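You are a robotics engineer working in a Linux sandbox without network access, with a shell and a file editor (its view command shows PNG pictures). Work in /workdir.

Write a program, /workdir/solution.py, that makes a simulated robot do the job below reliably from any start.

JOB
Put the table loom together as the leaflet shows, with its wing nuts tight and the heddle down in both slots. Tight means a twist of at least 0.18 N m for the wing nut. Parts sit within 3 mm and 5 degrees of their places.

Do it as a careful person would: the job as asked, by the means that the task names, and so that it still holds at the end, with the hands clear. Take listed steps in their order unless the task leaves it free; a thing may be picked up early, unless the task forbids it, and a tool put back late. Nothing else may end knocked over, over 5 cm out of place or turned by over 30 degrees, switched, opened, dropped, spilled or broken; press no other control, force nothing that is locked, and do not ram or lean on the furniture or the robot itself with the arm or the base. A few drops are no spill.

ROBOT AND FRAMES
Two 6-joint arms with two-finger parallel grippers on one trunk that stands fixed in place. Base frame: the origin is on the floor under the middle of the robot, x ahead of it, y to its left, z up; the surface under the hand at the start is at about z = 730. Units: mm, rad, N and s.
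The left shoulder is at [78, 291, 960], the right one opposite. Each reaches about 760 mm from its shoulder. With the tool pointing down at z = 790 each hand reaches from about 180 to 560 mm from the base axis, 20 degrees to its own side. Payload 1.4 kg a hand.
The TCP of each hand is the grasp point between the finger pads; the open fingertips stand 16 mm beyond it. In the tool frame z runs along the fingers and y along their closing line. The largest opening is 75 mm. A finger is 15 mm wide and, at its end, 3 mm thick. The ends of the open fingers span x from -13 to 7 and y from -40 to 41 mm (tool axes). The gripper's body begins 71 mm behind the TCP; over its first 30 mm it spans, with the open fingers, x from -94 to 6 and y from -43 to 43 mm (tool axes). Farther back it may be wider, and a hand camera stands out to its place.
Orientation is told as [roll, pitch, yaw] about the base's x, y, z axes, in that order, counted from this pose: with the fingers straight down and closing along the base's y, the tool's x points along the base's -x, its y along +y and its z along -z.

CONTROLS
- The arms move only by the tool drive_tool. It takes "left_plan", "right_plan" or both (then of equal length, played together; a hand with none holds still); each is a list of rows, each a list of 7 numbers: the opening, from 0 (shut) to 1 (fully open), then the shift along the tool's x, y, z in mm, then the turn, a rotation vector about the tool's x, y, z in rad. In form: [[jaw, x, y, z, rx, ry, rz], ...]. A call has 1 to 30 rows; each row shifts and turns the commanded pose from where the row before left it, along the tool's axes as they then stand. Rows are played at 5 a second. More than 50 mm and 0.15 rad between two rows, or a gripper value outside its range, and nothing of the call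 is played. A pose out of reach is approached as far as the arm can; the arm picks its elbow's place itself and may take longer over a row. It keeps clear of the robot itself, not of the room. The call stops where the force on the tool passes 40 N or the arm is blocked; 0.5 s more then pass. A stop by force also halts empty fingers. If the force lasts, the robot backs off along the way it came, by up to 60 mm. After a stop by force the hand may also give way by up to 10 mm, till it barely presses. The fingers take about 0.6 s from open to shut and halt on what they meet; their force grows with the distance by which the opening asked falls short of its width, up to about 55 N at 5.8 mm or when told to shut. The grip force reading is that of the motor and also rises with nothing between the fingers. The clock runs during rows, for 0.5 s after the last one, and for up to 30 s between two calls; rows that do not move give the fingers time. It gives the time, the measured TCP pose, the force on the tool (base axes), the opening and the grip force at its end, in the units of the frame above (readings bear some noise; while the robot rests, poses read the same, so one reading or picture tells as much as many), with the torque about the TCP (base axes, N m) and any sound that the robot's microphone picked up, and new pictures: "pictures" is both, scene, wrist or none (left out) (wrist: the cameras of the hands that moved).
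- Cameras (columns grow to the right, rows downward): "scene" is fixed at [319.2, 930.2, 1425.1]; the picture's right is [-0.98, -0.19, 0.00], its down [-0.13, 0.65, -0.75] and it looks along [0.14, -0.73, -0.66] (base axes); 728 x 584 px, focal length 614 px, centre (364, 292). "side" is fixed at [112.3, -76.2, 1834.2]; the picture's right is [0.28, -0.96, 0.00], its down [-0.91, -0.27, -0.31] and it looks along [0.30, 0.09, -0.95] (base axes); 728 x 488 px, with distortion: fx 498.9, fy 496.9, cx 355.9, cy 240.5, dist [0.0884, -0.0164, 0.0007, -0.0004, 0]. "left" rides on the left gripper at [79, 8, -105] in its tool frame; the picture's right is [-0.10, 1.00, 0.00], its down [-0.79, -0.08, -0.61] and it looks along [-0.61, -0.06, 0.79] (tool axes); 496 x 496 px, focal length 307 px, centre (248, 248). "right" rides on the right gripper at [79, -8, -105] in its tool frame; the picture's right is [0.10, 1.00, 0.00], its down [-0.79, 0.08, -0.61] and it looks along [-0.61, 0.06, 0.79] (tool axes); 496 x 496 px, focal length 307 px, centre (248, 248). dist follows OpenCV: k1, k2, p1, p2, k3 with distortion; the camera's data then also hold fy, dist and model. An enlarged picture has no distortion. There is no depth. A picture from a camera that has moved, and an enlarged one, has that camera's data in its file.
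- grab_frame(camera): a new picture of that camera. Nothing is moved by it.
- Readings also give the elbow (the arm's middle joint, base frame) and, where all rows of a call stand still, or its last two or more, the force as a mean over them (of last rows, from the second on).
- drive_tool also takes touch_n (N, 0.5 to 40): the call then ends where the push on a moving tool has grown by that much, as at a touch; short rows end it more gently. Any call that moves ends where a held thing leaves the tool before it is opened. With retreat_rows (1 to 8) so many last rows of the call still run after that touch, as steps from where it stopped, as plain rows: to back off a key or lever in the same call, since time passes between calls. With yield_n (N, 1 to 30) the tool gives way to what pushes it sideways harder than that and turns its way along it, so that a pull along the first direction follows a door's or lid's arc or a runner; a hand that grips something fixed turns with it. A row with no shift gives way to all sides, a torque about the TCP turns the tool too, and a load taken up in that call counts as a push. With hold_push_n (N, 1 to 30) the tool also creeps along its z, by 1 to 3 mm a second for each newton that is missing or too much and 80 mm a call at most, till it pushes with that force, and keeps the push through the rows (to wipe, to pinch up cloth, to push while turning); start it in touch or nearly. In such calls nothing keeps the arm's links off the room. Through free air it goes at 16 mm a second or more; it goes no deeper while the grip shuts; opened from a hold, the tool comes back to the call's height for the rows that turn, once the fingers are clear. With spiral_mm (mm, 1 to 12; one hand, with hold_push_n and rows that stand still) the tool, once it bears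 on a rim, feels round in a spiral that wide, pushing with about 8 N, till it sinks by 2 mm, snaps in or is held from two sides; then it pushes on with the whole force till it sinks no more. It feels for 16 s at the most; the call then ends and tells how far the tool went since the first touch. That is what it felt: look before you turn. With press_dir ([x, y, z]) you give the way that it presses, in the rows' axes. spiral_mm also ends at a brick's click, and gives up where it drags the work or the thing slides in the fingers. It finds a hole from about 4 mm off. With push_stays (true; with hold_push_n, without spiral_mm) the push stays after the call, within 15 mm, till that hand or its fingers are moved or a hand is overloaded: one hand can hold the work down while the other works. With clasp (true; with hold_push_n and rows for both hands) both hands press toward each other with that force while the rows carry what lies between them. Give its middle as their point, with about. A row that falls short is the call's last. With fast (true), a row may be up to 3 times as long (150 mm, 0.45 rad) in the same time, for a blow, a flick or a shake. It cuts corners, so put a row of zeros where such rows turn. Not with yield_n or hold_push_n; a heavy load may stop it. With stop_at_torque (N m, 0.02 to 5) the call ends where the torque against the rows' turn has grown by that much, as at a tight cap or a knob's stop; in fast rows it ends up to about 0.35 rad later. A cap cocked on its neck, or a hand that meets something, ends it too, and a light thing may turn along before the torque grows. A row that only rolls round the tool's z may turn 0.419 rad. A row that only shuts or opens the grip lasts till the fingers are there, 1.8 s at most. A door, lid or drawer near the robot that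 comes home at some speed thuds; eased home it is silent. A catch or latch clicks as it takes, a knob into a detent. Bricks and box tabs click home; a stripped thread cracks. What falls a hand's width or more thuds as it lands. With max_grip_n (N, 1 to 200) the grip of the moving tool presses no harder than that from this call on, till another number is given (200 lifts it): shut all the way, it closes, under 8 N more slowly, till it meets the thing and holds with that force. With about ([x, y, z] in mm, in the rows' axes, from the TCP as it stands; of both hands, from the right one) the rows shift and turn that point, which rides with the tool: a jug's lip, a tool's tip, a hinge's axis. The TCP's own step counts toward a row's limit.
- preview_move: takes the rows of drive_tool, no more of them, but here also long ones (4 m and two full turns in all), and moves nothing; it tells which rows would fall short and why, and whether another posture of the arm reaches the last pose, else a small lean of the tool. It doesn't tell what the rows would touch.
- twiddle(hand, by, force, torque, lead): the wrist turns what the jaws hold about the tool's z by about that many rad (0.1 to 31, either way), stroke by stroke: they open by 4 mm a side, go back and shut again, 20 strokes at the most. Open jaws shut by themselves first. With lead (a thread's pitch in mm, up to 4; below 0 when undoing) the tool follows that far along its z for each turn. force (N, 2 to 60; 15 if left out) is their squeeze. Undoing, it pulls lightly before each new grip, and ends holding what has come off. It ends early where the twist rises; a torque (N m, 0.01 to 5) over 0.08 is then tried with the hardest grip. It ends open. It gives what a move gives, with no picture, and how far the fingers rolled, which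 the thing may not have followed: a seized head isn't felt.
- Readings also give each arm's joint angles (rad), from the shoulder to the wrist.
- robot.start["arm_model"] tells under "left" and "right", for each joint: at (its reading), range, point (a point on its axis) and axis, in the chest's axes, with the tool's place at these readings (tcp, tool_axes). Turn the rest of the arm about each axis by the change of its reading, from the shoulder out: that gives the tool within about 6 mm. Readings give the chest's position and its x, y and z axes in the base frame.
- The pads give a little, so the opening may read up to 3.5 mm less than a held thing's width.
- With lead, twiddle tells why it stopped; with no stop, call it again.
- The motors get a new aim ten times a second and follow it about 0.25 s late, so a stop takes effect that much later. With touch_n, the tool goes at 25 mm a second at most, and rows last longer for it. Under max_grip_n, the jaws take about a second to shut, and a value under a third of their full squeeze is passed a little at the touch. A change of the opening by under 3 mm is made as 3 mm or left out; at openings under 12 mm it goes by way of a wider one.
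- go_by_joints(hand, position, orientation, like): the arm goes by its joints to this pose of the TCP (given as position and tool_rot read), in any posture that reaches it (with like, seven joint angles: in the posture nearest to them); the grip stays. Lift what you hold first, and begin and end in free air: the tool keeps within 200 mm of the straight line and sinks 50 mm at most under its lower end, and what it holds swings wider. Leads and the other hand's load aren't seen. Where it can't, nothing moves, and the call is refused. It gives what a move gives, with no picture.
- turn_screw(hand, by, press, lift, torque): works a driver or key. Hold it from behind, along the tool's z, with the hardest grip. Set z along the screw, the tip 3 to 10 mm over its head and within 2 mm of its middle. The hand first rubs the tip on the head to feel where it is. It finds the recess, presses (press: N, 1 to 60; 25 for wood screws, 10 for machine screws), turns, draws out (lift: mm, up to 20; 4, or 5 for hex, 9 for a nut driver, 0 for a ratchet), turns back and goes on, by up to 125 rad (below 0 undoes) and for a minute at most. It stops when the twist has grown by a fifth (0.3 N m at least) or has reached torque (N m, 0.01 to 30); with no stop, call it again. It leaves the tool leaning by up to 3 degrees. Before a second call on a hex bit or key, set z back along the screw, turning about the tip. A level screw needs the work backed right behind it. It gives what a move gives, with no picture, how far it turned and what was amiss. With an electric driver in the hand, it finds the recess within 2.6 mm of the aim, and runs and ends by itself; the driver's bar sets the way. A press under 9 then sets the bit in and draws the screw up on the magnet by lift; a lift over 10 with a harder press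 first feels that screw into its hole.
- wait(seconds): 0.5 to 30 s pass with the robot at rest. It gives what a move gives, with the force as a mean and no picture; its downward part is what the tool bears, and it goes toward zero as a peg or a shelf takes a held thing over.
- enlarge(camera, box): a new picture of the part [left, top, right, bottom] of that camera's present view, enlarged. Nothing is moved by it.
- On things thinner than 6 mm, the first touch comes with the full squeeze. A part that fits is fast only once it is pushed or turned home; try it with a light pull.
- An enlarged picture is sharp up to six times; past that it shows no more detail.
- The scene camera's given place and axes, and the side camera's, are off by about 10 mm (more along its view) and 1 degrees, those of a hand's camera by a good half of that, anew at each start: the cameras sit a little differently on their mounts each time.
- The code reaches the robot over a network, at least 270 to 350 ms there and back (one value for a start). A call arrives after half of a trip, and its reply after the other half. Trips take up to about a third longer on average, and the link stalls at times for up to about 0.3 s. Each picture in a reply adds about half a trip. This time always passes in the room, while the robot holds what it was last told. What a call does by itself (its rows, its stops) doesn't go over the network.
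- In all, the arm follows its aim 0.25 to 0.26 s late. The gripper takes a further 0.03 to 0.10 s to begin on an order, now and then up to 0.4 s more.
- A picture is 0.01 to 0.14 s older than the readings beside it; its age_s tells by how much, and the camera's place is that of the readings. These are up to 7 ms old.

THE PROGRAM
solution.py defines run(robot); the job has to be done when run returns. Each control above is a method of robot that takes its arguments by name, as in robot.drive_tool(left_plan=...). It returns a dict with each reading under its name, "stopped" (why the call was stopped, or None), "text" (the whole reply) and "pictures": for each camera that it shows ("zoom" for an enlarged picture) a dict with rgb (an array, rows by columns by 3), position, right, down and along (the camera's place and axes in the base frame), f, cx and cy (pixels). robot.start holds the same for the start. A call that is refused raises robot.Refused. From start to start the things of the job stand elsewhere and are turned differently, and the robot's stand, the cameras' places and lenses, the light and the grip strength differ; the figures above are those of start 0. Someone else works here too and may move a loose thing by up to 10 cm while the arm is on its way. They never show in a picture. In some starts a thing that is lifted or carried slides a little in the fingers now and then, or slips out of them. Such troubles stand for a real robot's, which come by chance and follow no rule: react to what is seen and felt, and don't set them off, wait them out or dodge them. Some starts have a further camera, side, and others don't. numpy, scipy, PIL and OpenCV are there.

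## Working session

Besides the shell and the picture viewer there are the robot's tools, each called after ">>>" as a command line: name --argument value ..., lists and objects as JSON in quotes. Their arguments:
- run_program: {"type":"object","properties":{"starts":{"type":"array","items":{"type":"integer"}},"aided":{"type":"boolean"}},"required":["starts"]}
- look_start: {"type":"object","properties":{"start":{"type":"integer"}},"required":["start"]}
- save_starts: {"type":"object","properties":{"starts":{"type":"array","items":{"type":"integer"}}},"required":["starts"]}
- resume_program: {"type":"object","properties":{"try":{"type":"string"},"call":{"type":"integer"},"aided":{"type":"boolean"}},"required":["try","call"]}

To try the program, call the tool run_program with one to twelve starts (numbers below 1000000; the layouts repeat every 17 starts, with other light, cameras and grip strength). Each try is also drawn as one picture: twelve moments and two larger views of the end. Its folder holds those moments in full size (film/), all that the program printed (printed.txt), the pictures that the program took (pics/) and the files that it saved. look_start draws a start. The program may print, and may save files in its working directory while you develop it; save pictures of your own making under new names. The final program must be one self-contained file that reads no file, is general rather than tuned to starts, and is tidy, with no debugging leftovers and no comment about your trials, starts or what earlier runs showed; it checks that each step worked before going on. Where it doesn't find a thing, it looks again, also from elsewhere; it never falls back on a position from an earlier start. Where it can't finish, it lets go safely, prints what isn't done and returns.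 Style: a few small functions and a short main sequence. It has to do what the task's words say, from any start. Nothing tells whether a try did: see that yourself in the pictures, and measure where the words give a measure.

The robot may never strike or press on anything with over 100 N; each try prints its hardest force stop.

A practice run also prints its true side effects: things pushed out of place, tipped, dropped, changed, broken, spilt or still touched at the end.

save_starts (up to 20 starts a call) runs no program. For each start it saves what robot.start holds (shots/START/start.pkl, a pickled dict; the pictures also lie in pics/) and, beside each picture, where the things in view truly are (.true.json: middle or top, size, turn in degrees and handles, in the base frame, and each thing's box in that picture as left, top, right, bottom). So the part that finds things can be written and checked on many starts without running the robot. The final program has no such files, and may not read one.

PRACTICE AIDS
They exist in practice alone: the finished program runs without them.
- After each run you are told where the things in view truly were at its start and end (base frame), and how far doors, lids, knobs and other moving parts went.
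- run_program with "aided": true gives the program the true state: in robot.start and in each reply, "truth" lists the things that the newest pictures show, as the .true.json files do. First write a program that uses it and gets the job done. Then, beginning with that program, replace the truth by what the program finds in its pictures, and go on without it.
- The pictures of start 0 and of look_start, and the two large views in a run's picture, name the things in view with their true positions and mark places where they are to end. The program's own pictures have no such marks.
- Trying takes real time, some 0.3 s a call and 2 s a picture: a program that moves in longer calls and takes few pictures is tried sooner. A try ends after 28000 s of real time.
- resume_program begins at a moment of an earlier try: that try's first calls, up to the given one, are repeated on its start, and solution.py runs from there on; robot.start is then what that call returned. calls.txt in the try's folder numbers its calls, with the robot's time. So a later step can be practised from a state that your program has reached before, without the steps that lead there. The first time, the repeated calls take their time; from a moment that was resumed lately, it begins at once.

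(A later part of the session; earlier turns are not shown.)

```bash
cd /workdir; cat src/a_base.py src/b_shape.py src/b_tparts.py src/c_vision.py
```

```text
"""Puts the table loom together.

Both hand cameras find the parts by colour and measure them by fitting their outlines.
Views of the bed calibrate the arms. Each part is then picked, lined up by sight, put
in its place and checked. Units: mm, rad, N. A pose is a 4 x 4 matrix in the base frame.
"""
from contextlib import suppress
from functools import cache
from itertools import islice, product

import cv2
import numpy as np
from scipy.optimize import least_squares, linear_sum_assignment
from scipy.spatial import ConvexHull
from scipy.spatial.distance import cdist
from scipy.spatial.transform import Rotation

TABLE = 730.0
PI = np.pi
DOWN = np.diag([-1.0, 1.0, -1.0])


class Trouble(Exception):
    """A step did not work out."""


# ---------------------------------------------------------------- poses

def rot(v):
    return cv2.Rodrigues(np.asarray(v, float))[0]


def rotvec(T):
    return Rotation.from_matrix(T[:3, :3]).as_rotvec()


def frame(p=(0, 0, 0), R=np.eye(3)):
    T = np.eye(4)
    T[:3, :3], T[:3, 3] = R, p
    return T


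def shift(x=0.0, y=0.0, z=0.0, yaw=0.0):
    return frame((x, y, z), rot((0, 0, yaw)))


def inv(T):
    return frame(-T[:3, :3].T @ T[:3, 3], T[:3, :3].T)


def apply(T, p):
    return np.asarray(p, float) @ T[:3, :3].T + T[:3, 3]


def twist(d):
    return frame(d[:3], rot(d[3:]))


def untwist(T):
    return np.r_[T[:3, 3], rotvec(T)]


def wrap(angle, period=2 * PI):
    return (angle + period / 2) % period - period / 2


def yaw_of(T):
    return np.arctan2(T[1, 0], T[0, 0])


def norm(v):
    return np.linalg.norm(v, axis=-1)


def tool_pose(p, yaw, tilt=0.0):
    """Fingers down, the camera looking toward yaw; tilt swings the fingers that way too."""
    return frame(p, rot((0, 0, yaw)) @ rot((0, -tilt, 0)) @ DOWN)


def camera_pose(picture):
    axes = np.array([picture["right"], picture["down"], picture["along"]]).T
    return frame(picture["position"], Rotation.from_matrix(axes).as_matrix())


def between(A, B, t):
    return frame(A[:3, 3] + t * (B[:3, 3] - A[:3, 3]), A[:3, :3] @ rot(t * rotvec(inv(A) @ B)))


# ---------------------------------------------------------------- shapes

def box(x, y, z):
    return np.array(list(product(x, y, z)), float)


def prism(outline, axis, span):
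    return np.array([np.insert(np.array(p, float), axis, s) for p in outline for s in span])


def lathe(profile, at=(0, 0), sides=16):
    angles = np.arange(sides) * 2 * PI / sides
    return np.array([(at[0] + r * np.cos(a), at[1] + r * np.sin(a), z) for r, z in profile for a in angles])


def slab(x, y, z, radius):
    """A box about the z axis whose upper and lower edges are rounded."""
    insets = radius * (1 - np.cos(np.arange(4) * PI / 6))
    return np.vstack([box((a - x, x - a), (a - y, y - a), (z[0] + b, z[1] - b)) for a, b in zip(insets, insets[::-1])])


def peg(at, top, radius=2.95):
    return lathe([(radius, 2), (radius, top - 2.5), (0.65 * radius, top)], at, 12)


def solid_edges(corners, step):
    """Face planes of a convex solid and points on its edges: place, direction, two normals, weight."""
    hull, rows = ConvexHull(corners), []
    normals = hull.equations[:, :3]
    for i, (triangle, neighbours) in enumerate(zip(hull.simplices, hull.neighbors)):
        for k, j in enumerate(neighbours):
            if j > i and normals[i] @ normals[j] < 0.9999:
                a, b = corners[np.delete(triangle, k)]
                length = norm(b - a)
                count = max(1, round(length / step))
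                rows += [np.r_[a + (b - a) * (t + 0.5) / count, (b - a) / length, normals[i], normals[j],
                               min(1, length / step)] for t in range(count)]
    return np.unique(hull.equations.round(4), axis=0), np.array(rows)


class Shape:
    """A union of convex solids. Holes add a rim to look for; plain solids only hide and collide."""

    def __init__(self, solids, holes=(), plain=(), step=3.0):
        self.solids, self.makeup = [*solids, *plain], (solids, holes, plain)
        self.planes, edges = zip(*(solid_edges(s, step) for s in self.solids))
        self.skin = np.vstack([e[:, :3] for e in edges])
        self.radius = norm(self.skin).max()
        rows = [self.uncovered(e, k) for k, e in enumerate(edges[:len(solids)])]
        angles = np.arange(16) * PI / 8
        c, s, o = np.cos(angles), np.sin(angles), np.zeros(16)
        rows += [np.c_[x + r * c, y + r * s, z + o, -s, c, o, o, o, o + 1, o, o, o - 1, o + 1] for x, y, z, r in holes]
        self.points, self.along, self.left, self.right, weight = np.split(np.vstack(rows), [3, 6, 9, 12], axis=1)
        self.weight, self.sharp = weight[:, 0], (self.left * self.right).sum(1) < 0.8

    def uncovered(self, e, own):
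        for P in self.planes[:own] + self.planes[own + 1:]:
            depth = e[:, :3] @ P[:, :3].T + P[:, 3]
            parallel = np.maximum(e[:, 6:9] @ P[:, :3].T, e[:, 9:12] @ P[:, :3].T) > 0.9
            flush = ((np.abs(depth) < 0.02) & parallel).any(1)
            e = e[depth.max(1) > np.where(flush, 0.02, -0.02)]
        return e

    def hides(self, eye, points, margin=0.0):
        ray = points - eye
        hit, end = np.zeros(len(points), bool), 1 - 1 / norm(ray)
        for P in self.planes:
            rate = ray @ P[:, :3].T
            t = (margin - P[:, :3] @ eye - P[:, 3]) / np.where(np.abs(rate) < 1e-9, 1e-9, rate)
            enter, leave = np.where(rate < 0, t, 0).max(1), np.where(rate >= 0, t, np.inf).min(1)
            hit |= enter < np.minimum(leave - 1e-3, end)
        return hit

    def distance(self, points, far=30.0):
        """Least distance of the points from this shape, at most far; negative inside."""
        best = far
        for corners, P in zip(self.solids, self.planes):
            near = points[((points > corners.min(0) - best) & (points < corners.max(0) + best)).all(1)]
            if len(near):
                best = min(best, (near @ P[:, :3].T + P[:, 3]).max(1).min())
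        return best


def joined(items):
    """One shape made of several, each at its pose."""
    solids, holes, plain = [], [], []
    for shape, T in items:
        solids += [apply(T, s) for s in shape.makeup[0]]
        holes += [(*apply(T, h[:3]), h[3]) for h in shape.makeup[1]]
        plain += [apply(T, s) for s in shape.makeup[2]]
    return Shape(solids, holes, plain, step=4)


def clearance(a, A, b, B):
    D = inv(A) @ B
    if norm(D[:3, 3]) > a.radius + b.radius + 30:
        return 30.0
    return min(a.distance(apply(D, b.skin)), b.distance(apply(inv(D), a.skin)))


SIDES = (-1, 1)
STAND = 8.0
BOLTS = [(105 * a, 85 * b) for a in SIDES for b in SIDES]
WINGS = [prism([(5 * a, 0.9), (11.9 * a, 3.2), (16.5 * a, 11.1), (15.4 * a, 18), (10.6 * a, 18), (5.5 * a, 9.5)],
               1, (-1.66, 1.66)) for a in SIDES]
SHAPES = {
    "bed": Shape([slab(129.85, 109.75, (1.3, 20), 2.7), *(peg(at, 79.5) for at in BOLTS),
                  *(peg((66 * a, -39), 33.5, 2.2) for a in SIDES), prism([(0, -109), (8, -97), (-8, -97)], 2, (19, 20.1))],
                 [(*at, z, 3) for at in BOLTS for z in (20.2, 65.75)], step=4),
    "bed top": Shape([box((-129.2, 129.2), (-109.2, 109.2), (18.5, 19))], step=4),
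    "shuttle": Shape([box((-62.3, 62.3), (-13, 13), (0, 16)), box((-37, 37), (-14, 14), (0, 17)),
                      *(prism([(58 * a, 3.6 * b), (58 * a, 13 * b), (66 * a, 13 * b), (77.5 * a, 9.2 * b), (77.5 * a, 5 * b)],
                              2, (0, 16)) for a in SIDES for b in SIDES)], step=2.5),
    "riser": Shape([lathe([(11.5, 0), (12, 0.5), (12, 13.5), (11.5, 14)], sides=32)], [(0, 0, 13.8, 3.7)], step=2),
    "rail": Shape([box((-99.8, 99.8), (-11.9, 11.9), (0, 17.8)), *(peg((16 * a, 0), 32) for a in SIDES)],
                  [(85 * a, 0, 17.8, 3.55) for a in SIDES]),
    "beam": Shape([box((-120, 120), (-13, 13), (0, 16))], [(105 * a, 0, 16, 3.55) for a in SIDES],
                  [box((-66, 66), (-2.8, 2.8), (15, 22.5))]),
    "nut": Shape([lathe([(7.5, 0), (6.6, 9.8)], sides=24), *WINGS], [(0, 0, 9.8, 3.3)], step=1.2),
    "wing": Shape(WINGS[:1], step=1.2),
    "block": Shape([box((-25, 25), (-11, 11), (0, 28)),
                    *(prism([(4.6 * a, 27), (25 * a, 27), (25 * a, 28), (20 * a, 42), (7 * a, 42), (4.6 * a, 39)],
                            1, (-11, 11)) for a in SIDES)], step=2),
    "heddle": Shape([box((-115.7, 115.7), (-3.8, 3.8), (51.3, 68)), box((-84, 84), (-3.8, 3.8), (0.7, 10)),
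                     *(box((83.1 * a, 90.8 * a), (-3.8, 3.8), (0.7, 52)) for a in SIDES)],
                    plain=[box((-84, 84), (-1, 1), (1, 52))]),
    "stand": Shape([slab(79.5, 24.5, (0, 8), 3)], plain=[box((-70, 70), (-17, 17), (7, 26))]),
}
SHAPES["loom"] = SHAPES["bed top"]
SHAPES["heddle on stand"] = joined([(SHAPES["heddle"], np.eye(4)), (SHAPES["stand"], shift(z=-STAND))])
FALLS = {  # a part on its side: its roll and turn, its middle's height when upright, and the roll from which it drops back
    "shuttle": (PI / 2, 0, 8.5, 0.7), "rail": (PI / 2, 0, 8.9, 0.62), "beam": (PI / 2, 0, 8, 0.7),
    "riser": (PI / 2, PI / 2, 7, 0.7), "nut": (1.66, PI / 2, 12.5, 0.5), "block": (PI / 2, PI / 2, 16, 0.3),
}


def rolled(kind, roll=None):
    """The pose of a part that is rolled about its x axis, as it touches the ground; by default on its side."""
    side, turn, middle, _ = FALLS[kind]
    T = shift(yaw=turn) @ frame(R=rot((side if roll is None else roll, 0, 0))) @ shift(z=-middle)
    return shift(z=-apply(T, SHAPES[kind].skin)[:, 2].min()) @ T


SHAPES |= {"fallen " + kind: Shape([apply(rolled(kind), solid) for solid in SHAPES[kind].solids],
                                   step=min(3, SHAPES[kind].radius / 15)) for kind in FALLS}


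@cache
def hand_shape(gap, with_camera=False):
    """The gripper in its tool frame: two fingers, their racks and the body."""
    tip = [(5.8, 0, 14.7), (5.5, 2.9, 14.7), (-4.9, 0, 14.7), (-4.9, 2.9, 14.7), (-17.3, 0, 0.9)]
    waist = [(6.9, 0.4, -12.9), (6.4, 7.4, -12.9), (-27.8, 0.4, -12.9), (-23.8, 5.9, -12.9)]
    root = [(9.2, 1.5, -46.1), (7.3, 20.4, -46.1), (-53.8, 1.5, -46.1), (-45.8, 16.3, -46.1)]
    heel = [(10, 1.5, -58), (8, 23, -58), (-60, 1.5, -58), (-60, 23, -58)]
    parts = [[np.array([(x, s * (gap / 2 + y), z) for x, y, z in part]) for s in SIDES]
             for part in (tip + waist, waist + root, root + heel)]
    wide = max(45, gap / 2 + 30)
    body = [box((-94, 8), (-wide, wide), (-101, -57)), box((-80, -8), (-36, 36), (-200, -100))]
    camera = [prism([(91, -101), (72, -116), (105, -119), (86, -134)], 1, (-22, 22)), box((-9, 85), (-14, 14), (-134, -118))]
    return Shape(parts[0] + parts[1], plain=parts[2] + body + camera * with_camera, step=2.5)


def hand_of(view, shape):
    hand = hand_shape(round(view.gap))
    return [] if shape is hand else [(hand, view.tool, 1.0)]


# ---------------------------------------------------------------- fitting outlines

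COLOURS = {  # mean and spread of redness, yellowness and brightness
    "table": ((0, 0, -0.2), (0.02, 0.025, 0.25)),
    "black": ((-0.01, -0.025, -1.3), (0.025, 0.03, 0.27)),
    "floor": ((0.02, 0.18, -0.7), (0.025, 0.06, 0.3)),
    "pale": ((0.12, 0.23, -0.1), (0.03, 0.05, 0.28)),
    "wood": ((0.23, 0.36, -0.35), (0.035, 0.05, 0.28)),
    "red": ((0.44, 0.3, -0.55), (0.055, 0.07, 0.3)),
    "brown": ((0.23, 0.15, -1.05), (0.055, 0.055, 0.27)),
    "brass": ((0.21, 0.67, -0.5), (0.05, 0.16, 0.3)),
    "teal": ((-0.45, -0.06, -0.65), (0.11, 0.04, 0.3)),
}


class View:
    """A picture from a hand camera, with the joint angles and finger gap it was taken at."""

    def __init__(self, arm, picture):
        self.arm, self.q, self.gap = arm, arm.q, arm.gap
        self.rgb, self.f = picture["rgb"], picture["f"]
        self.centre = np.array([picture["cx"], picture["cy"]]) - 0.5
        self.size = np.array(self.rgb.shape[1::-1])
        image = np.log(cv2.GaussianBlur(self.rgb.astype(np.float32), (0, 0), 0.9) + 150)
        image += 2 * (image - image.mean(2, keepdims=True))  # colour counts for more than shade
        gx, gy = (cv2.Sobel(image, cv2.CV_32F, dx, 1 - dx, scale=0.125) for dx in (1, 0))
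        self.tensor = np.dstack([(gx * gx).mean(2), (gy * gy).mean(2), (gx * gy).mean(2)])
        self.shares = None
        SNAPS[0] += 1; self.n = SNAPS[0]  #dbg
        self.update()

    def update(self):
        self.tool = self.arm.pose(self.q)
        self.pose = self.tool @ self.arm.mount()

    def project(self, points):
        c = apply(inv(self.pose), points)
        return c[..., :2] / np.maximum(c[..., 2:], 1e-3) * self.f + self.centre

    def ridges(self, blur):
        """The picture's edges as blurred lines: per pixel, cosine and sine of twice their normal's angle."""
        xx, yy, xy = cv2.split(self.tensor)
        power, angle = cv2.cartToPolar(xx - yy, 2 * xy)
        step = np.dstack([np.cos(angle / 2), np.sin(angle / 2)])
        pixels = np.indices(power.shape, np.float32)[::-1].transpose(1, 2, 0)
        crest = power >= np.maximum(*(cv2.remap(power, pixels + s * step, None, cv2.INTER_LINEAR) for s in SIDES))
        lines = np.dstack([xx - yy, 2 * xy]) * (crest / (power + 0.013 ** 2))[..., None]
        return cv2.GaussianBlur(lines.astype(np.float32), (0, 0), blur) * blur * 2.5

    def tint(self):
        """Per pixel: redness, yellowness and brightness, as logarithms and against the table's white."""
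        image = np.log(cv2.GaussianBlur(self.rgb.astype(np.float32), (0, 0), 0.8) + 10) - self.arm.white
        red, yellow, bright = image[..., 0] - image[..., 1], image[..., 1] - image[..., 2], image.max(2)
        red = np.where(self.rgb[..., 0] > 245, np.maximum(red, np.minimum(0.55 * yellow, 0.15)), red)  # overexposed
        return np.dstack([red, yellow, bright - np.percentile(bright, 90)]).astype(np.float32)

    def share(self, colours):
        """Per pixel: the chance that it has one of these colours."""
        if self.shares is None:
            tint = self.tint()
            odds = {name: (1 + (((tint - np.float32(mean)) / np.float32(sd)) ** 2).sum(2) / 8) ** -6 / np.prod(sd)
                    for name, (mean, sd) in COLOURS.items()}
            total = sum(odds.values())
            self.shares = {name: np.uint8(255 * o / total) for name, o in odds.items()}
            self.shares["warm"] = np.uint8(255 * np.clip(tint[..., :2].sum(2) / 0.7, 0, 1))
            self.shares["edge"] = cv2.dilate(np.uint8(255 * (self.tensor[..., :2].sum(2) > 0.02 ** 2)), np.ones((5, 5)))
        return sum(self.shares[name] for name in colours.split()) / np.float32(255)

    def clear(self):
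        """A coarse mask of the pixels that the gripper does not hide."""
        u = (np.stack(np.meshgrid(*[np.arange(64)] * 2), 2).reshape(-1, 2) + 0.5) * self.size / 64
        mount = self.arm.mount()
        far = apply(mount, np.c_[(u - self.centre) / self.f, np.ones(len(u))] * 300)
        hidden = hand_shape(round(self.gap)).hides(mount[:3, 3], far, 2.0)
        return cv2.resize(np.float32(~hidden).reshape(64, 64), self.size)


def outline(view, shape, T, others, rim_only=False):
    """Indices and weights of a shape's edge points that the view shows."""
    eye = apply(inv(T), view.pose[:3, 3])
    a, b = (((eye - shape.points) * n).sum(1) > 0 for n in (shape.left, shape.right))
    u = view.project(apply(T, shape.points))
    shown = (a != b) | (a & shape.sharp & (not rim_only))
    i = np.flatnonzero(shown & (u > 3).all(1) & (u < view.size - 4).all(1))
    i = i[~shape.hides(eye, shape.points[i])]
    for other, X, margin in others:
        i = i[~other.hides(apply(inv(X), view.pose[:3, 3]), apply(inv(X) @ T, shape.points[i]), margin)]
    return i, (shape.weight * np.where(a != b, 1.0, 0.5))[i]


def linearise(view, shape, T, i, pivot):
    """Pixels and outward normals of edge points, and how they move with a twist about the pivot."""
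    p = apply(T, shape.points[i])
    u = view.project(p)
    along = view.project(p + 0.1 * shape.along[i] @ T[:3, :3].T) - u
    out = view.project(p + 0.1 * (shape.left + shape.right)[i] @ T[:3, :3].T) - u
    n = along[:, ::-1] * (-1, 1) / (norm(along)[:, None] + 1e-12)
    n[(n * out).sum(1) < 0] *= -1
    local, steps = apply(inv(pivot), p), np.diag([1e-2] * 3 + [1e-4] * 3)
    return u, n, np.array([(view.project(apply(pivot @ twist(e), local)) - u) / e.sum() for e in steps])


def scan(image, u, n, s):
    return cv2.remap(image, (u[:, None] + s[:, None] * n[:, None]).astype(np.float32), None,
                     cv2.INTER_CUBIC, borderMode=cv2.BORDER_REPLICATE)


def find_edges(view, u, n, reach):
    """Offset and strength of the best edge across each point."""
    s = np.arange(-int(2.5 * reach) - 2, int(2.5 * reach) + 3)
    xx, yy, xy = scan(view.tensor, u, n, s).transpose(2, 0, 1)
    power = xx * n[:, :1] ** 2 + yy * n[:, 1:] ** 2 + 2 * xy * n[:, :1] * n[:, 1:]
    g, across = np.sqrt(np.maximum([power, xx + yy - power], 0))
    a, b, c = g[:, :-2], g[:, 1:-1], g[:, 2:]
    offset = s[1:-1] + 0.5 * (a - c) / np.minimum(a - 2 * b + c, -1e-6)
    strength = np.maximum(b - across[:, 1:-1], 0) * ((b >= a) & (b > c))
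    w = strength ** 2 / (strength ** 2 + 0.011 ** 2)
    best = np.arange(len(u)), (w * np.sqrt(strength) / (1 + (offset / reach) ** 2)).argmax(1)
    return np.where(w[best] > 0, offset[best], 0), w[best]


def find_border(share, u, n, reach):
    """Offset and strength of the place where a colour ends, going outward across each point."""
    width = max(2, int(reach / 3))
    s = np.arange(-int(2 * reach) - width, int(2 * reach) + width + 1)
    total = scan(share, u, n, s).cumsum(1)
    fall = (2 * total[:, width:-width] - total[:, :-2 * width] - total[:, 2 * width:]) / width
    offset = s[width:-width] + 0.5
    best = (fall / (1 + (offset / (2 * reach)) ** 2)).argmax(1)
    return offset[best], np.clip(fall[np.arange(len(u)), best], 0, 1)


def fit(views, shape, start, spread, pivot=None, others=(), reaches=(4, 3, 2, 1.5, 1.2, 1), colour=None, guess=None):
    """Moves a shape onto its edges, or onto the border of its colour, in the views.

    spread says how far it may shift and turn about the pivot. Gives the pose, the share of
    the outline that was found, and the information matrix.
    """
    pivot, T = start if pivot is None else pivot, start if guess is None else guess
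    for step, reach in enumerate(reaches):
        if step % 3 == 0:
            shown = [outline(v, shape, T, [*others, *hand_of(v, shape)], colour is not None) for v in views]
        H = np.diag(np.asarray(spread, float) ** -2)
        pull, found, total = -H @ untwist(inv(pivot) @ T @ inv(start) @ pivot), 0, 10
        for view, (i, weight) in zip(views, shown):
            if len(i):
                u, n, J = linearise(view, shape, T, i, pivot)
                J = (J * n).sum(2).T
                offset, w = find_border(view.share(colour), u, n, reach) if colour else find_edges(view, u, n, reach)
                w = w * weight / (1 + (offset / reach) ** 2) ** 2
                H, pull = H + (J.T * w) @ J / reach ** 2, pull + (J.T * w) @ offset / reach ** 2
                found, total = found + w.sum(), total + weight.sum()
        T = pivot @ twist(np.linalg.solve(H, pull)) @ inv(pivot) @ T
    return T, found / total, H


def agreement(views, shape, T, moves, pivot, others, blur):
    """How much of a shape's outline lies on edges after each of these small twists about the pivot."""
    total = np.zeros(len(moves))
    for view in views:
        i, weight = outline(view, shape, T, [*others, *hand_of(view, shape)])
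        if len(i):
            u, n, J = linearise(view, shape, T, i, pivot)
            lines = cv2.remap(view.ridges(blur), np.float32(u + np.tensordot(moves, J, 1)), None, cv2.INTER_LINEAR)
            total += np.maximum(lines[..., 0] * (n[:, 0] ** 2 - n[:, 1] ** 2) + lines[..., 1] * 2 * n[:, 0] * n[:, 1], 0) @ weight
    return total


def search(views, shape, start, spread, span, pivot=None, others=()):
    """Like fit, but first tries a grid of moves within the span. Gives the pose, its quality and a score."""
    pivot, steps = start if pivot is None else pivot, np.repeat((1, 1.3 / shape.radius), 3)
    moves = np.array(list(product(*(np.arange(-n, n + 1) for n in np.rint(span / steps))))) * steps
    scores = agreement(views, shape, start, moves, pivot, others, 2.0) - norm(moves / spread) ** 2 / 2
    fits = []
    for _ in range(5):
        best = moves[scores.argmax()]
        scores[norm((moves - best)[:, :3]) < 2.9] = -np.inf
        T, quality, _ = fit(views, shape, start, spread, pivot, others, (3, 2.5, 2, 2, 1.5, 1.5),
                            guess=pivot @ twist(best) @ inv(pivot) @ start)
        odds = norm(untwist(inv(pivot) @ T @ inv(start) @ pivot) / spread) ** 2 / 2
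        fits.append((T, quality, agreement(views, shape, T, np.zeros((1, 6)), pivot, others, 1.0)[0] - odds))
    return max(fits, key=lambda r: r[2])
```

```bash
cd /workdir; cat src/d_chain.py src/e_arm.py src/f_calib.py src/g_find.py
```

```text
# ---------------------------------------------------------------- arms

class Chain:
    """An arm's kinematics: base yaw, three pitch joints, wrist yaw and roll."""
    JOINTS = [0, 1, 3, 4, 5, 6]
    AXES = np.eye(3)[[2, 1, 1, 1, 0, 2]]
    ZERO = np.array([0, 0, 0, 0, PI / 2, 0])

    def __init__(self, start, side):
        model = start["arm_model"][side]
        chest = frame(start["chest position"], np.array(start["chest axes"]).T)
        self.low, self.high = np.array(model["range"])[self.JOINTS].T
        self.links, T = [], np.eye(4)
        sense = model["axis"][0][2]
        angles = (np.array(model["at"])[self.JOINTS] - self.ZERO) * (sense, 1, 1, 1, sense, sense)
        used = [(1, 1, 1), (1, 0, 1), (0, 0, 1), (1, 0, 1), (0, 0, 1), (0, 0, 0)]
        for point, axis, angle, mask in zip(np.array(model["point"])[self.JOINTS], self.AXES, angles, used):
            self.links.append(apply(inv(T), point) * mask)
            T = T @ frame(self.links[-1], rot(axis * angle))
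        self.tool = frame(apply(inv(T), model["tcp"]))
        self.chest, self.foot = chest, apply(chest, self.links[0])
        self.low[2] = self.straight()

    def frames(self, q):
        out = [self.chest]
        for link, axis, angle in zip(self.links, self.AXES, q - self.ZERO):
            out.append(out[-1] @ frame(link, rot(axis * angle)))
        return out[1:]

    def fk(self, q):
        return self.frames(q)[-1] @ self.tool

    def ik(self, X, least=0.0):
        """Joint angles for a pose; beyond the reach the elbow comes out with the least bend."""
        W = inv(self.chest) @ X @ inv(self.tool)
        x, y, z = W[:3, 3] - self.links[0]
        base = np.arctan2(y, x)
        R = rot((0, 0, -base)) @ W[:3, :3]
        pitch = np.arctan2(R[0, 2], R[2, 2]) % (2 * PI)
        r = np.hypot(x, y) - self.links[1][0] - self.links[4][2] * np.sin(pitch)
        z -= self.links[1][2] + self.links[4][2] * np.cos(pitch)
        upper, fore = norm(self.links[2]), norm(self.links[3])
        bend = np.arccos(np.clip((r * r + z * z - upper ** 2 - fore ** 2) / (2 * upper * fore), -1, np.cos(least)))
        shoulder = np.arctan2(r, z) - np.arctan2(fore * np.sin(bend), upper + fore * np.cos(bend))
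        elbow = bend + self.straight()
        return np.array([base, shoulder, elbow, pitch - shoulder - elbow,
                         PI / 2 - np.arcsin(R[1, 2]), np.arctan2(R[1, 0], R[1, 1])])

    def straight(self):
        return np.arctan2(-self.links[3][0], self.links[3][2])

    def slack(self, q):
        """How far the joints are from their limits and the elbow from straight."""
        return min((q - self.low).min(), (self.high - q).min(), (q[2] - self.straight() - 0.2) / 2)

    def levers(self, q):
        """The lever of the hand's weight about each joint, in units of 100 mm."""
        frames = self.frames(q)
        centre = apply(frames[-1], self.tool[:3, 3] * (0, 0, 0.4))
        arms = [(F[:3, :3] @ axis, centre - F[:3, 3]) for F, axis in zip(frames, self.AXES)]
        return np.array([a[1] * d[0] - a[0] * d[1] for a, d in arms]) / 100


class Arm:
    """An arm with its camera. Poses are true ones: the calibrated errors are allowed for."""
    FRICTION = np.array([3.5, 11, 8, 6, 3, 6]) * 1e-3
    SPREAD = np.r_[[0.015] * 3, [0.05] * 3, [0.003] * 3, 13, 4, 4, 3, 3, 6, [0.007] * 3]
    GUARD = np.array([(x, y * s, z, r) for s in SIDES for x, y, z, r in  # balls that the robot keeps off itself
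                      [(-6, 42, -7, 17), (-5, 46, -53, 25), (-83, 51, -56, 21), (-2, 46, -76, 25),
                       (110, 12, -118, 0), (-42, 0, -137, 47), (-33, 0, -192, 39)]])

    def __init__(self, robot, side):
        self.robot, self.side, self.chain = robot, side, Chain(robot.start, side)
        self.errors = np.zeros(18)  # joint offsets, flex of the pitch joints, foot, camera mount
        self.jaw = self.jaw_sent = 1.0
        self.lead, self.white = np.zeros(6), np.zeros(3)
        self.read(robot.start)
        self.optics = robot.start["pictures"][side]
        self.lens = inv(self.chain.fk(self.q)) @ camera_pose(self.optics)
        self.anchor()

    def read(self, reply):
        R = Rotation.from_euler("xyz", reply[self.side + "_tool_rot"]).as_matrix() @ DOWN
        self.q = self.chain.ik(frame(reply[self.side + "_position"], R))
        self.reply, self.gap = reply, reply[self.side + "_finger_gap"]

    def anchor(self):
        """Takes the present reading as the goal."""
        self.goal, self.command = self.q, self.chain.fk(self.q)

    def trim(self):
        """After a move through free air: takes up most of the lasting error between command and reading."""
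        reading = self.chain.fk(self.q + self.lead)
        self.command = between(self.command, reading, 0.6 * (norm(rotvec(inv(reading) @ self.command)) < 0.08))

    def slip(self, q):
        return self.errors[:6] + np.r_[0, self.errors[6:9], 0, 0] * self.chain.levers(q)

    def pose(self, q=None):
        q = self.q if q is None else q
        return frame(self.errors[9:12]) @ self.chain.fk(q + self.slip(q))

    def mount(self):
        return self.lens @ twist(self.errors[12:])

    def joints(self, X):
        q = self.chain.ik(frame(-self.errors[9:12]) @ X, 0.13)
        return q - self.slip(q)

    def slack(self, X):
        """How far a pose is from the limits of the joints and of the reach."""
        q = self.chain.ik(frame(-self.errors[9:12]) @ X)
        return min(self.chain.slack(q - self.errors[:6]), self.chain.slack(q))

    def limits(self):
        """The joints' ranges as they are read. The stops lie at the true angles."""
        return self.chain.low - np.minimum(self.errors[:6], 0), self.chain.high - np.maximum(self.errors[:6], 0)

    def leeway(self, X):
        """How far the robot reckons the hand to be from its shelf and from this arm's foot."""
        if X[0, 3] > 400:
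            return 100.0
        c = apply(self.chain.fk(self.joints(X)), self.GUARD[:, :3])
        gaps = np.array([(c[:, 0] - 156, c[:, 2] - 863), (norm(c[:, :2] - self.chain.foot[:2]) - 60, c[:, 2] - 1025)])
        return (np.hypot(*np.maximum(gaps, 0).swapaxes(0, 1)) + np.minimum(gaps.max(1), 0) - self.GUARD[:, 3]).min()

    def bones(self, q):
        """Points along the forearm and about the hand."""
        corners = [F[:3, 3] for F in self.chain.frames(q)[2:5]]
        return np.vstack([*np.linspace(corners[:-1], corners[1:], 6), apply(self.chain.fk(q), self.GUARD[:, :3])])

    def row(self, q):
        moving = np.abs(q - self.goal) > 4e-4
        self.lead = np.where(moving, np.sign(q - self.goal) * self.FRICTION, self.lead)
        last, self.command, self.goal = self.command, self.chain.fk(q + self.lead), q
        return [float(v) for v in (self.jaw, *untwist(inv(last) @ self.command))]

    def follow(self, path, rest=1, swing=0.105, **options):
        """Sets the fingers, then drives through joint goals, leading each joint by its friction. True if not stopped."""
        rows = [[float(self.jaw)] + [0.0] * 6] if self.jaw != self.jaw_sent else []
        self.jaw_sent = self.jaw
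        low, high = self.limits()
        for q in np.clip([*path, *[path[-1]] * rest], low + 0.03, high - 0.03):
            start, step = self.goal, inv(self.chain.fk(self.goal)) @ self.chain.fk(q)
            way = 300 * abs(q[0] - start[0]) + norm(step[:3, 3])
            count = int(max(way / 320, np.abs(q - start).max(), norm(rotvec(step))) / swing) + 1
            rows += [self.row(start + (q - start) * (i + 1) / count) for i in range(count)]
        return all(self.drive(rows[i:i + 30], **options) for i in range(0, len(rows), 30))

    def drive(self, rows, **options):
        try:
            self.read(self.robot.drive_tool(**{self.side + "_plan": rows}, **options))
        except self.robot.Refused as refusal:
            self.anchor()
            raise Trouble(f"a move was refused ({refusal})") from refusal
        if self.reply["stopped"] or "out of reach" in self.reply["text"]:
            note("HALT", self.reply["stopped"], [l for l in self.reply["text"].split("\n") if "reach" in l])  #dbg
            self.anchor()
            return False
        return True

    def straight(self, start, end, step=10.0):
        count = int(max(norm(end[:3, 3] - start[:3, 3]) / step, norm(rotvec(inv(start) @ end)) / 0.1)) + 1
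        return [self.joints(between(start, end, (i + 1) / count)) for i in range(count)]

    def move(self, X, step=10.0, **options):
        """Goes to a pose along a straight line, step mm in a row."""
        return self.follow(self.straight(self.pose(self.goal), X, step), **options)

    def miss(self):
        """The way from where the tool is to its goal."""
        return (self.pose(self.goal) - self.pose())[:3, 3]

    def grip(self, width, force=200):
        self.jaw = float(np.clip(width / 75, 0, 1))
        self.follow([self.goal], rest=2, max_grip_n=force)

    def snap(self, box=None):
        if box is None:
            picture = self.robot.grab_frame(camera=self.side)["pictures"][self.side]
        else:
            picture = self.robot.enlarge(camera=self.side, box=[int(v) for v in box])["pictures"]["zoom"]
        self.q = self.chain.ik(camera_pose(picture) @ inv(self.lens))
        return picture


# ---------------------------------------------------------------- calibration

def white_of(views):
    """The camera's colour cast, from the commonest tint among the bright pixels."""
    pixels = np.log(np.vstack([v.rgb[:200:3, ::3].reshape(-1, 3) for v in views]) + 10.0)
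    pixels = pixels[(pixels.min(1) > np.log(90)) & (pixels.max(1) < np.log(260))]
    pixels -= pixels.mean(1, keepdims=True)
    white = np.zeros(3)
    for radius in (0.16, 0.1, 0.06, 0.04):
        white = np.median(pixels[norm(pixels - white) < radius], axis=0)
    return white


def sight(view, T, H, noise):
    """A measured camera pose in the frame of the thing seen, and the matrix that weighs its error."""
    covariance = np.linalg.inv(H) + np.diag(np.repeat(noise, 3) ** 2)
    return view, inv(T) @ view.pose, np.linalg.cholesky(np.linalg.inv(covariance)).T


def adjust(arms, bed, bed_sights, hand_sights):
    """Finds the arms' errors and the bed's pose that explain the sights best."""
    def residual(x):
        for arm, errors in zip(arms, x[3:].reshape(2, -1)):
            arm.errors = errors * Arm.SPREAD
        T = shift(x[0], x[1], TABLE, x[2] / 100)
        misses = [W @ untwist(inv(T @ C) @ v.arm.pose(v.q) @ v.arm.mount()) for v, C, W in bed_sights]
        misses += [W @ untwist(inv(C) @ v.arm.mount()) for v, C, W in hand_sights]
        return np.concatenate([x[3:], *(m / (1 + m @ m / 16) ** 0.25 for m in misses)])

    start = np.concatenate([(*bed[:2, 3], 100 * yaw_of(bed)), *(a.errors / Arm.SPREAD for a in arms)])
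    x = least_squares(residual, start, method="lm", max_nfev=300, xtol=1e-6, ftol=1e-4).x
    residual(x)
    return shift(x[0], x[1], TABLE, x[2] / 100)


def bed_sights(views, bed):
    spread, sights = [15] * 3 + [0.06] * 3, []
    for view in views:
        view.update()
        rough = fit([view], SHAPES["bed top"], bed, spread, view.pose, (), (30, 24, 18, 12, 8, 6, 4, 3), "pale")[0]
        T, quality, H = max((fit([view], SHAPES["bed"], X, spread, view.pose, (), (4, 3, 2, 2, 1.5, 1.2, 1, 1))
                             for X in (rough, bed)), key=lambda r: r[1])
        QS.append(quality)  #dbg
        if quality > 0.55:
            sights.append(sight(view, T, H, (0.7, 0.002)))
    return sights


def hand_sight(view):
    hand, spread = hand_shape(round(view.gap)), [3, 3, 5, 0.007, 0.007, 0.007]
    T = fit([view], hand, view.tool, spread, view.pose, (), (20, 16, 12, 8, 5, 3), "black floor")[0]
    T, quality, H = fit([view], hand, T, spread, view.pose)
    return quality, sight(view, T, H, (0.3, 0.003))


def facing(views, bed):
    """The bed's pose, turned so that its red mark and its brass pins are where they belong."""
    def marks(T):
        spots = [("red", (0, -100), 20), ("brass", (66, -39), 28), ("brass", (-66, -39), 28)]
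        return sum(overhead(views, colour, apply(T, table_grid(at, (10, 10))), z).sum() for colour, at, z in spots)
    return max(bed, bed @ shift(yaw=PI), key=marks)


# ---------------------------------------------------------------- finding parts

LOOKS = {  # main colours, further colours at the rim, and the heights between which the body lies
    "bed top": ("pale", "", 18, 20), "loom": ("pale wood red brown", "", 18, 20),
    "shuttle": ("red teal", "brown", 6, 16), "riser": ("black", "", 2, 14),
    "rail": ("wood", "pale", 6, 18), "beam": ("red", "brown", 6, 16), "nut": ("brass", "wood", 2, 14),
    "block": ("brown", "red", 8, 34), "heddle": ("wood", "", 56, 68),
}
LOOKS |= {"fallen " + kind: LOOKS[kind] for kind in FALLS}
COUNTS = {"shuttle": 1, "riser": 4, "rail": 2, "beam": 2, "nut": 4, "block": 2, "heddle": 1}
CELL = 2.5
LYING = (6, 6, 0.1, 0.001, 0.001, 0.25)


def table_grid(centre, half):
    axes = [np.arange(c - h, c + h, CELL) for c, h in zip(centre, half)]
    return np.stack(np.meshgrid(*axes, [0.0], indexing="ij"), 3)[:, :, 0]


GRID = table_grid((510, 80), (370, 640))


def overhead(views, colours, grid, z):
    """How much of these colours the views show at a level, as if seen from straight above."""
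    total, weights, points = 0, 0.01, grid + (0, 0, z)
    for view in views:
        u, ray = np.float32(view.project(points)), points - view.pose[:3, 3]
        steep = (ray[..., 2] ** 2 / (ray * ray).sum(2)) ** 3
        weight = cv2.remap(view.clear(), u, None, cv2.INTER_LINEAR) * steep
        total, weights = total + weight * cv2.remap(view.share(colours), u, None, cv2.INTER_LINEAR), weights + weight
    return np.float32(total / weights)


def silhouette(things, grid, margin):
    """The cells of a grid that the things cover from above, grown by a margin."""
    mask = np.zeros(grid.shape[:2], np.uint8)
    for shape, T, *_ in things:
        for solid in shape.solids:
            corners = np.int32((apply(T, solid) - grid[0, 0])[:, 1::-1] / CELL * 16)
            cv2.fillConvexPoly(mask, cv2.convexHull(corners), 1, shift=4)
    size = 2 * int(margin / CELL) + 1
    return np.float32(cv2.dilate(mask, cv2.getStructuringElement(cv2.MORPH_ELLIPSE, (size, size))))


def footprint(shape, yaw, margin):
    """A shape's silhouette as a filter kernel."""
    half = CELL * int((norm(shape.skin[:, :2]).max() + 20) / CELL)
    return silhouette([(shape, shift(yaw=yaw))], table_grid((1e-3, 1e-3), (half + 1e-3, half + 1e-3)), margin)


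def candidates(kind, views, level, count, free=1, colours=None):
    """The likeliest poses of a kind: its colour within its outline, and none around it."""
    (main, _, low, high), shape = LOOKS[kind], SHAPES[kind]
    level += STAND * (kind == "heddle")
    own = sum(overhead(views, colours or main, GRID, level + z) for z in (low, high)) / 2
    on_table = level == TABLE and kind in COUNTS and not colours
    around = overhead(views, "table", GRID, TABLE + high / 2) if on_table else 1 - own
    yaws = [0.0] if kind == "riser" else np.arange(0, PI, min(0.26, 7 / shape.radius))
    scores = []
    for yaw in yaws:
        inside, near, far = (footprint(shape, yaw, margin) for margin in (0, 5, 13))
        scores.append(cv2.filter2D(own * free, -1, inside / inside.sum(), borderType=cv2.BORDER_CONSTANT)
                      * cv2.filter2D(around, -1, (far - near) / (far - near).sum(), borderType=cv2.BORDER_CONSTANT))
    score, turn, found = np.max(scores, 0), np.argmax(scores, 0), []
    while len(found) < count and score.max() > 0.08:
        at = np.unravel_index(score.argmax(), score.shape)
        found.append((shift(*GRID[at][:2], level, yaws[turn[at]]), score[at]))
        local = np.abs(apply(inv(found[-1][0]), GRID)[..., :2])
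        score[(local < np.abs(shape.skin[:, :2]).max(0) + 12).all(2)] = 0
    return found


def best_views(views, kind, T, count):
    def worth(view):
        ray = T[:3, 3] - view.pose[:3, 3]
        return outline(view, SHAPES[kind], T, ())[1].sum() * ray[2] ** 2 / norm(ray) ** 3
    return sorted(views, key=worth, reverse=True)[:count]


def match(kind, views, T, others=(), colours=None):
    """Fits a lying part that is roughly at T. Gives the pose and how well colour and edges agree."""
    shape, colours, results = SHAPES[kind], colours or " ".join(LOOKS[kind][:2]), []
    for yaw in np.arange(4) * PI / 4 if kind in ("nut", "block") else [0]:
        X = T @ shift(yaw=yaw)
        if kind == "heddle":
            X, agree, _ = fit(views, shape, X, LYING[:5] + (0.05,), others=others, reaches=(8, 6, 4, 3, 2, 2))
        else:
            X, agree, _ = fit(views, shape, X, LYING, others=others, reaches=(8, 6, 4, 3, 3, 2), colour=colours)
        results.append((agree, X))
    agree, X = max(results, key=lambda r: r[0])
    X, quality, _ = fit(views, shape, X, LYING, others=others, reaches=(3, 2, 2))
    return X, np.sqrt(agree * quality)


def find(views, wanted, free, level, least, phantoms):
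    """The wanted numbers of parts that lie at a level, on free cells of the grid, if seen at least that well.

    Where little is asked, they are also sought by mere warmth of colour, as tinted light calls for.
    Phantoms are places where a part has been sought in vain.
    """
    scored, found = [], []
    for kind, colours in product(wanted, (None, "warm")[:1 + (least < 0.3)]):
        for T, score in candidates(kind, views, level, wanted[kind] + 4, free, colours) if wanted[kind] else []:
            X, quality = match(kind, best_views(views, kind, T, 3), T, (), colours)
            vain = sum(p.kind == kind and norm((p.pose - X)[:2, 3]) < 25 for p in phantoms)
            scored.append((quality ** 0.7 * score ** 0.3 * 0.85 ** vain, kind, X))
    for quality, kind, X in sorted(scored, key=lambda r: -r[0]):
        cells = silhouette([(SHAPES["heddle on stand" if kind == "heddle" else kind], X)], GRID, 0)
        if quality > least and (cells * free).sum() > 0.75 * cells.sum():
            if sum(k == kind for k, _ in found) < wanted[kind]:
                found.append((kind, X))
                free = free * (1 - cells)
            note("found" if found[-1][1] is X else "spare", kind, X[:3, 3].round(), round(quality, 2))  #dbg
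    return found
```

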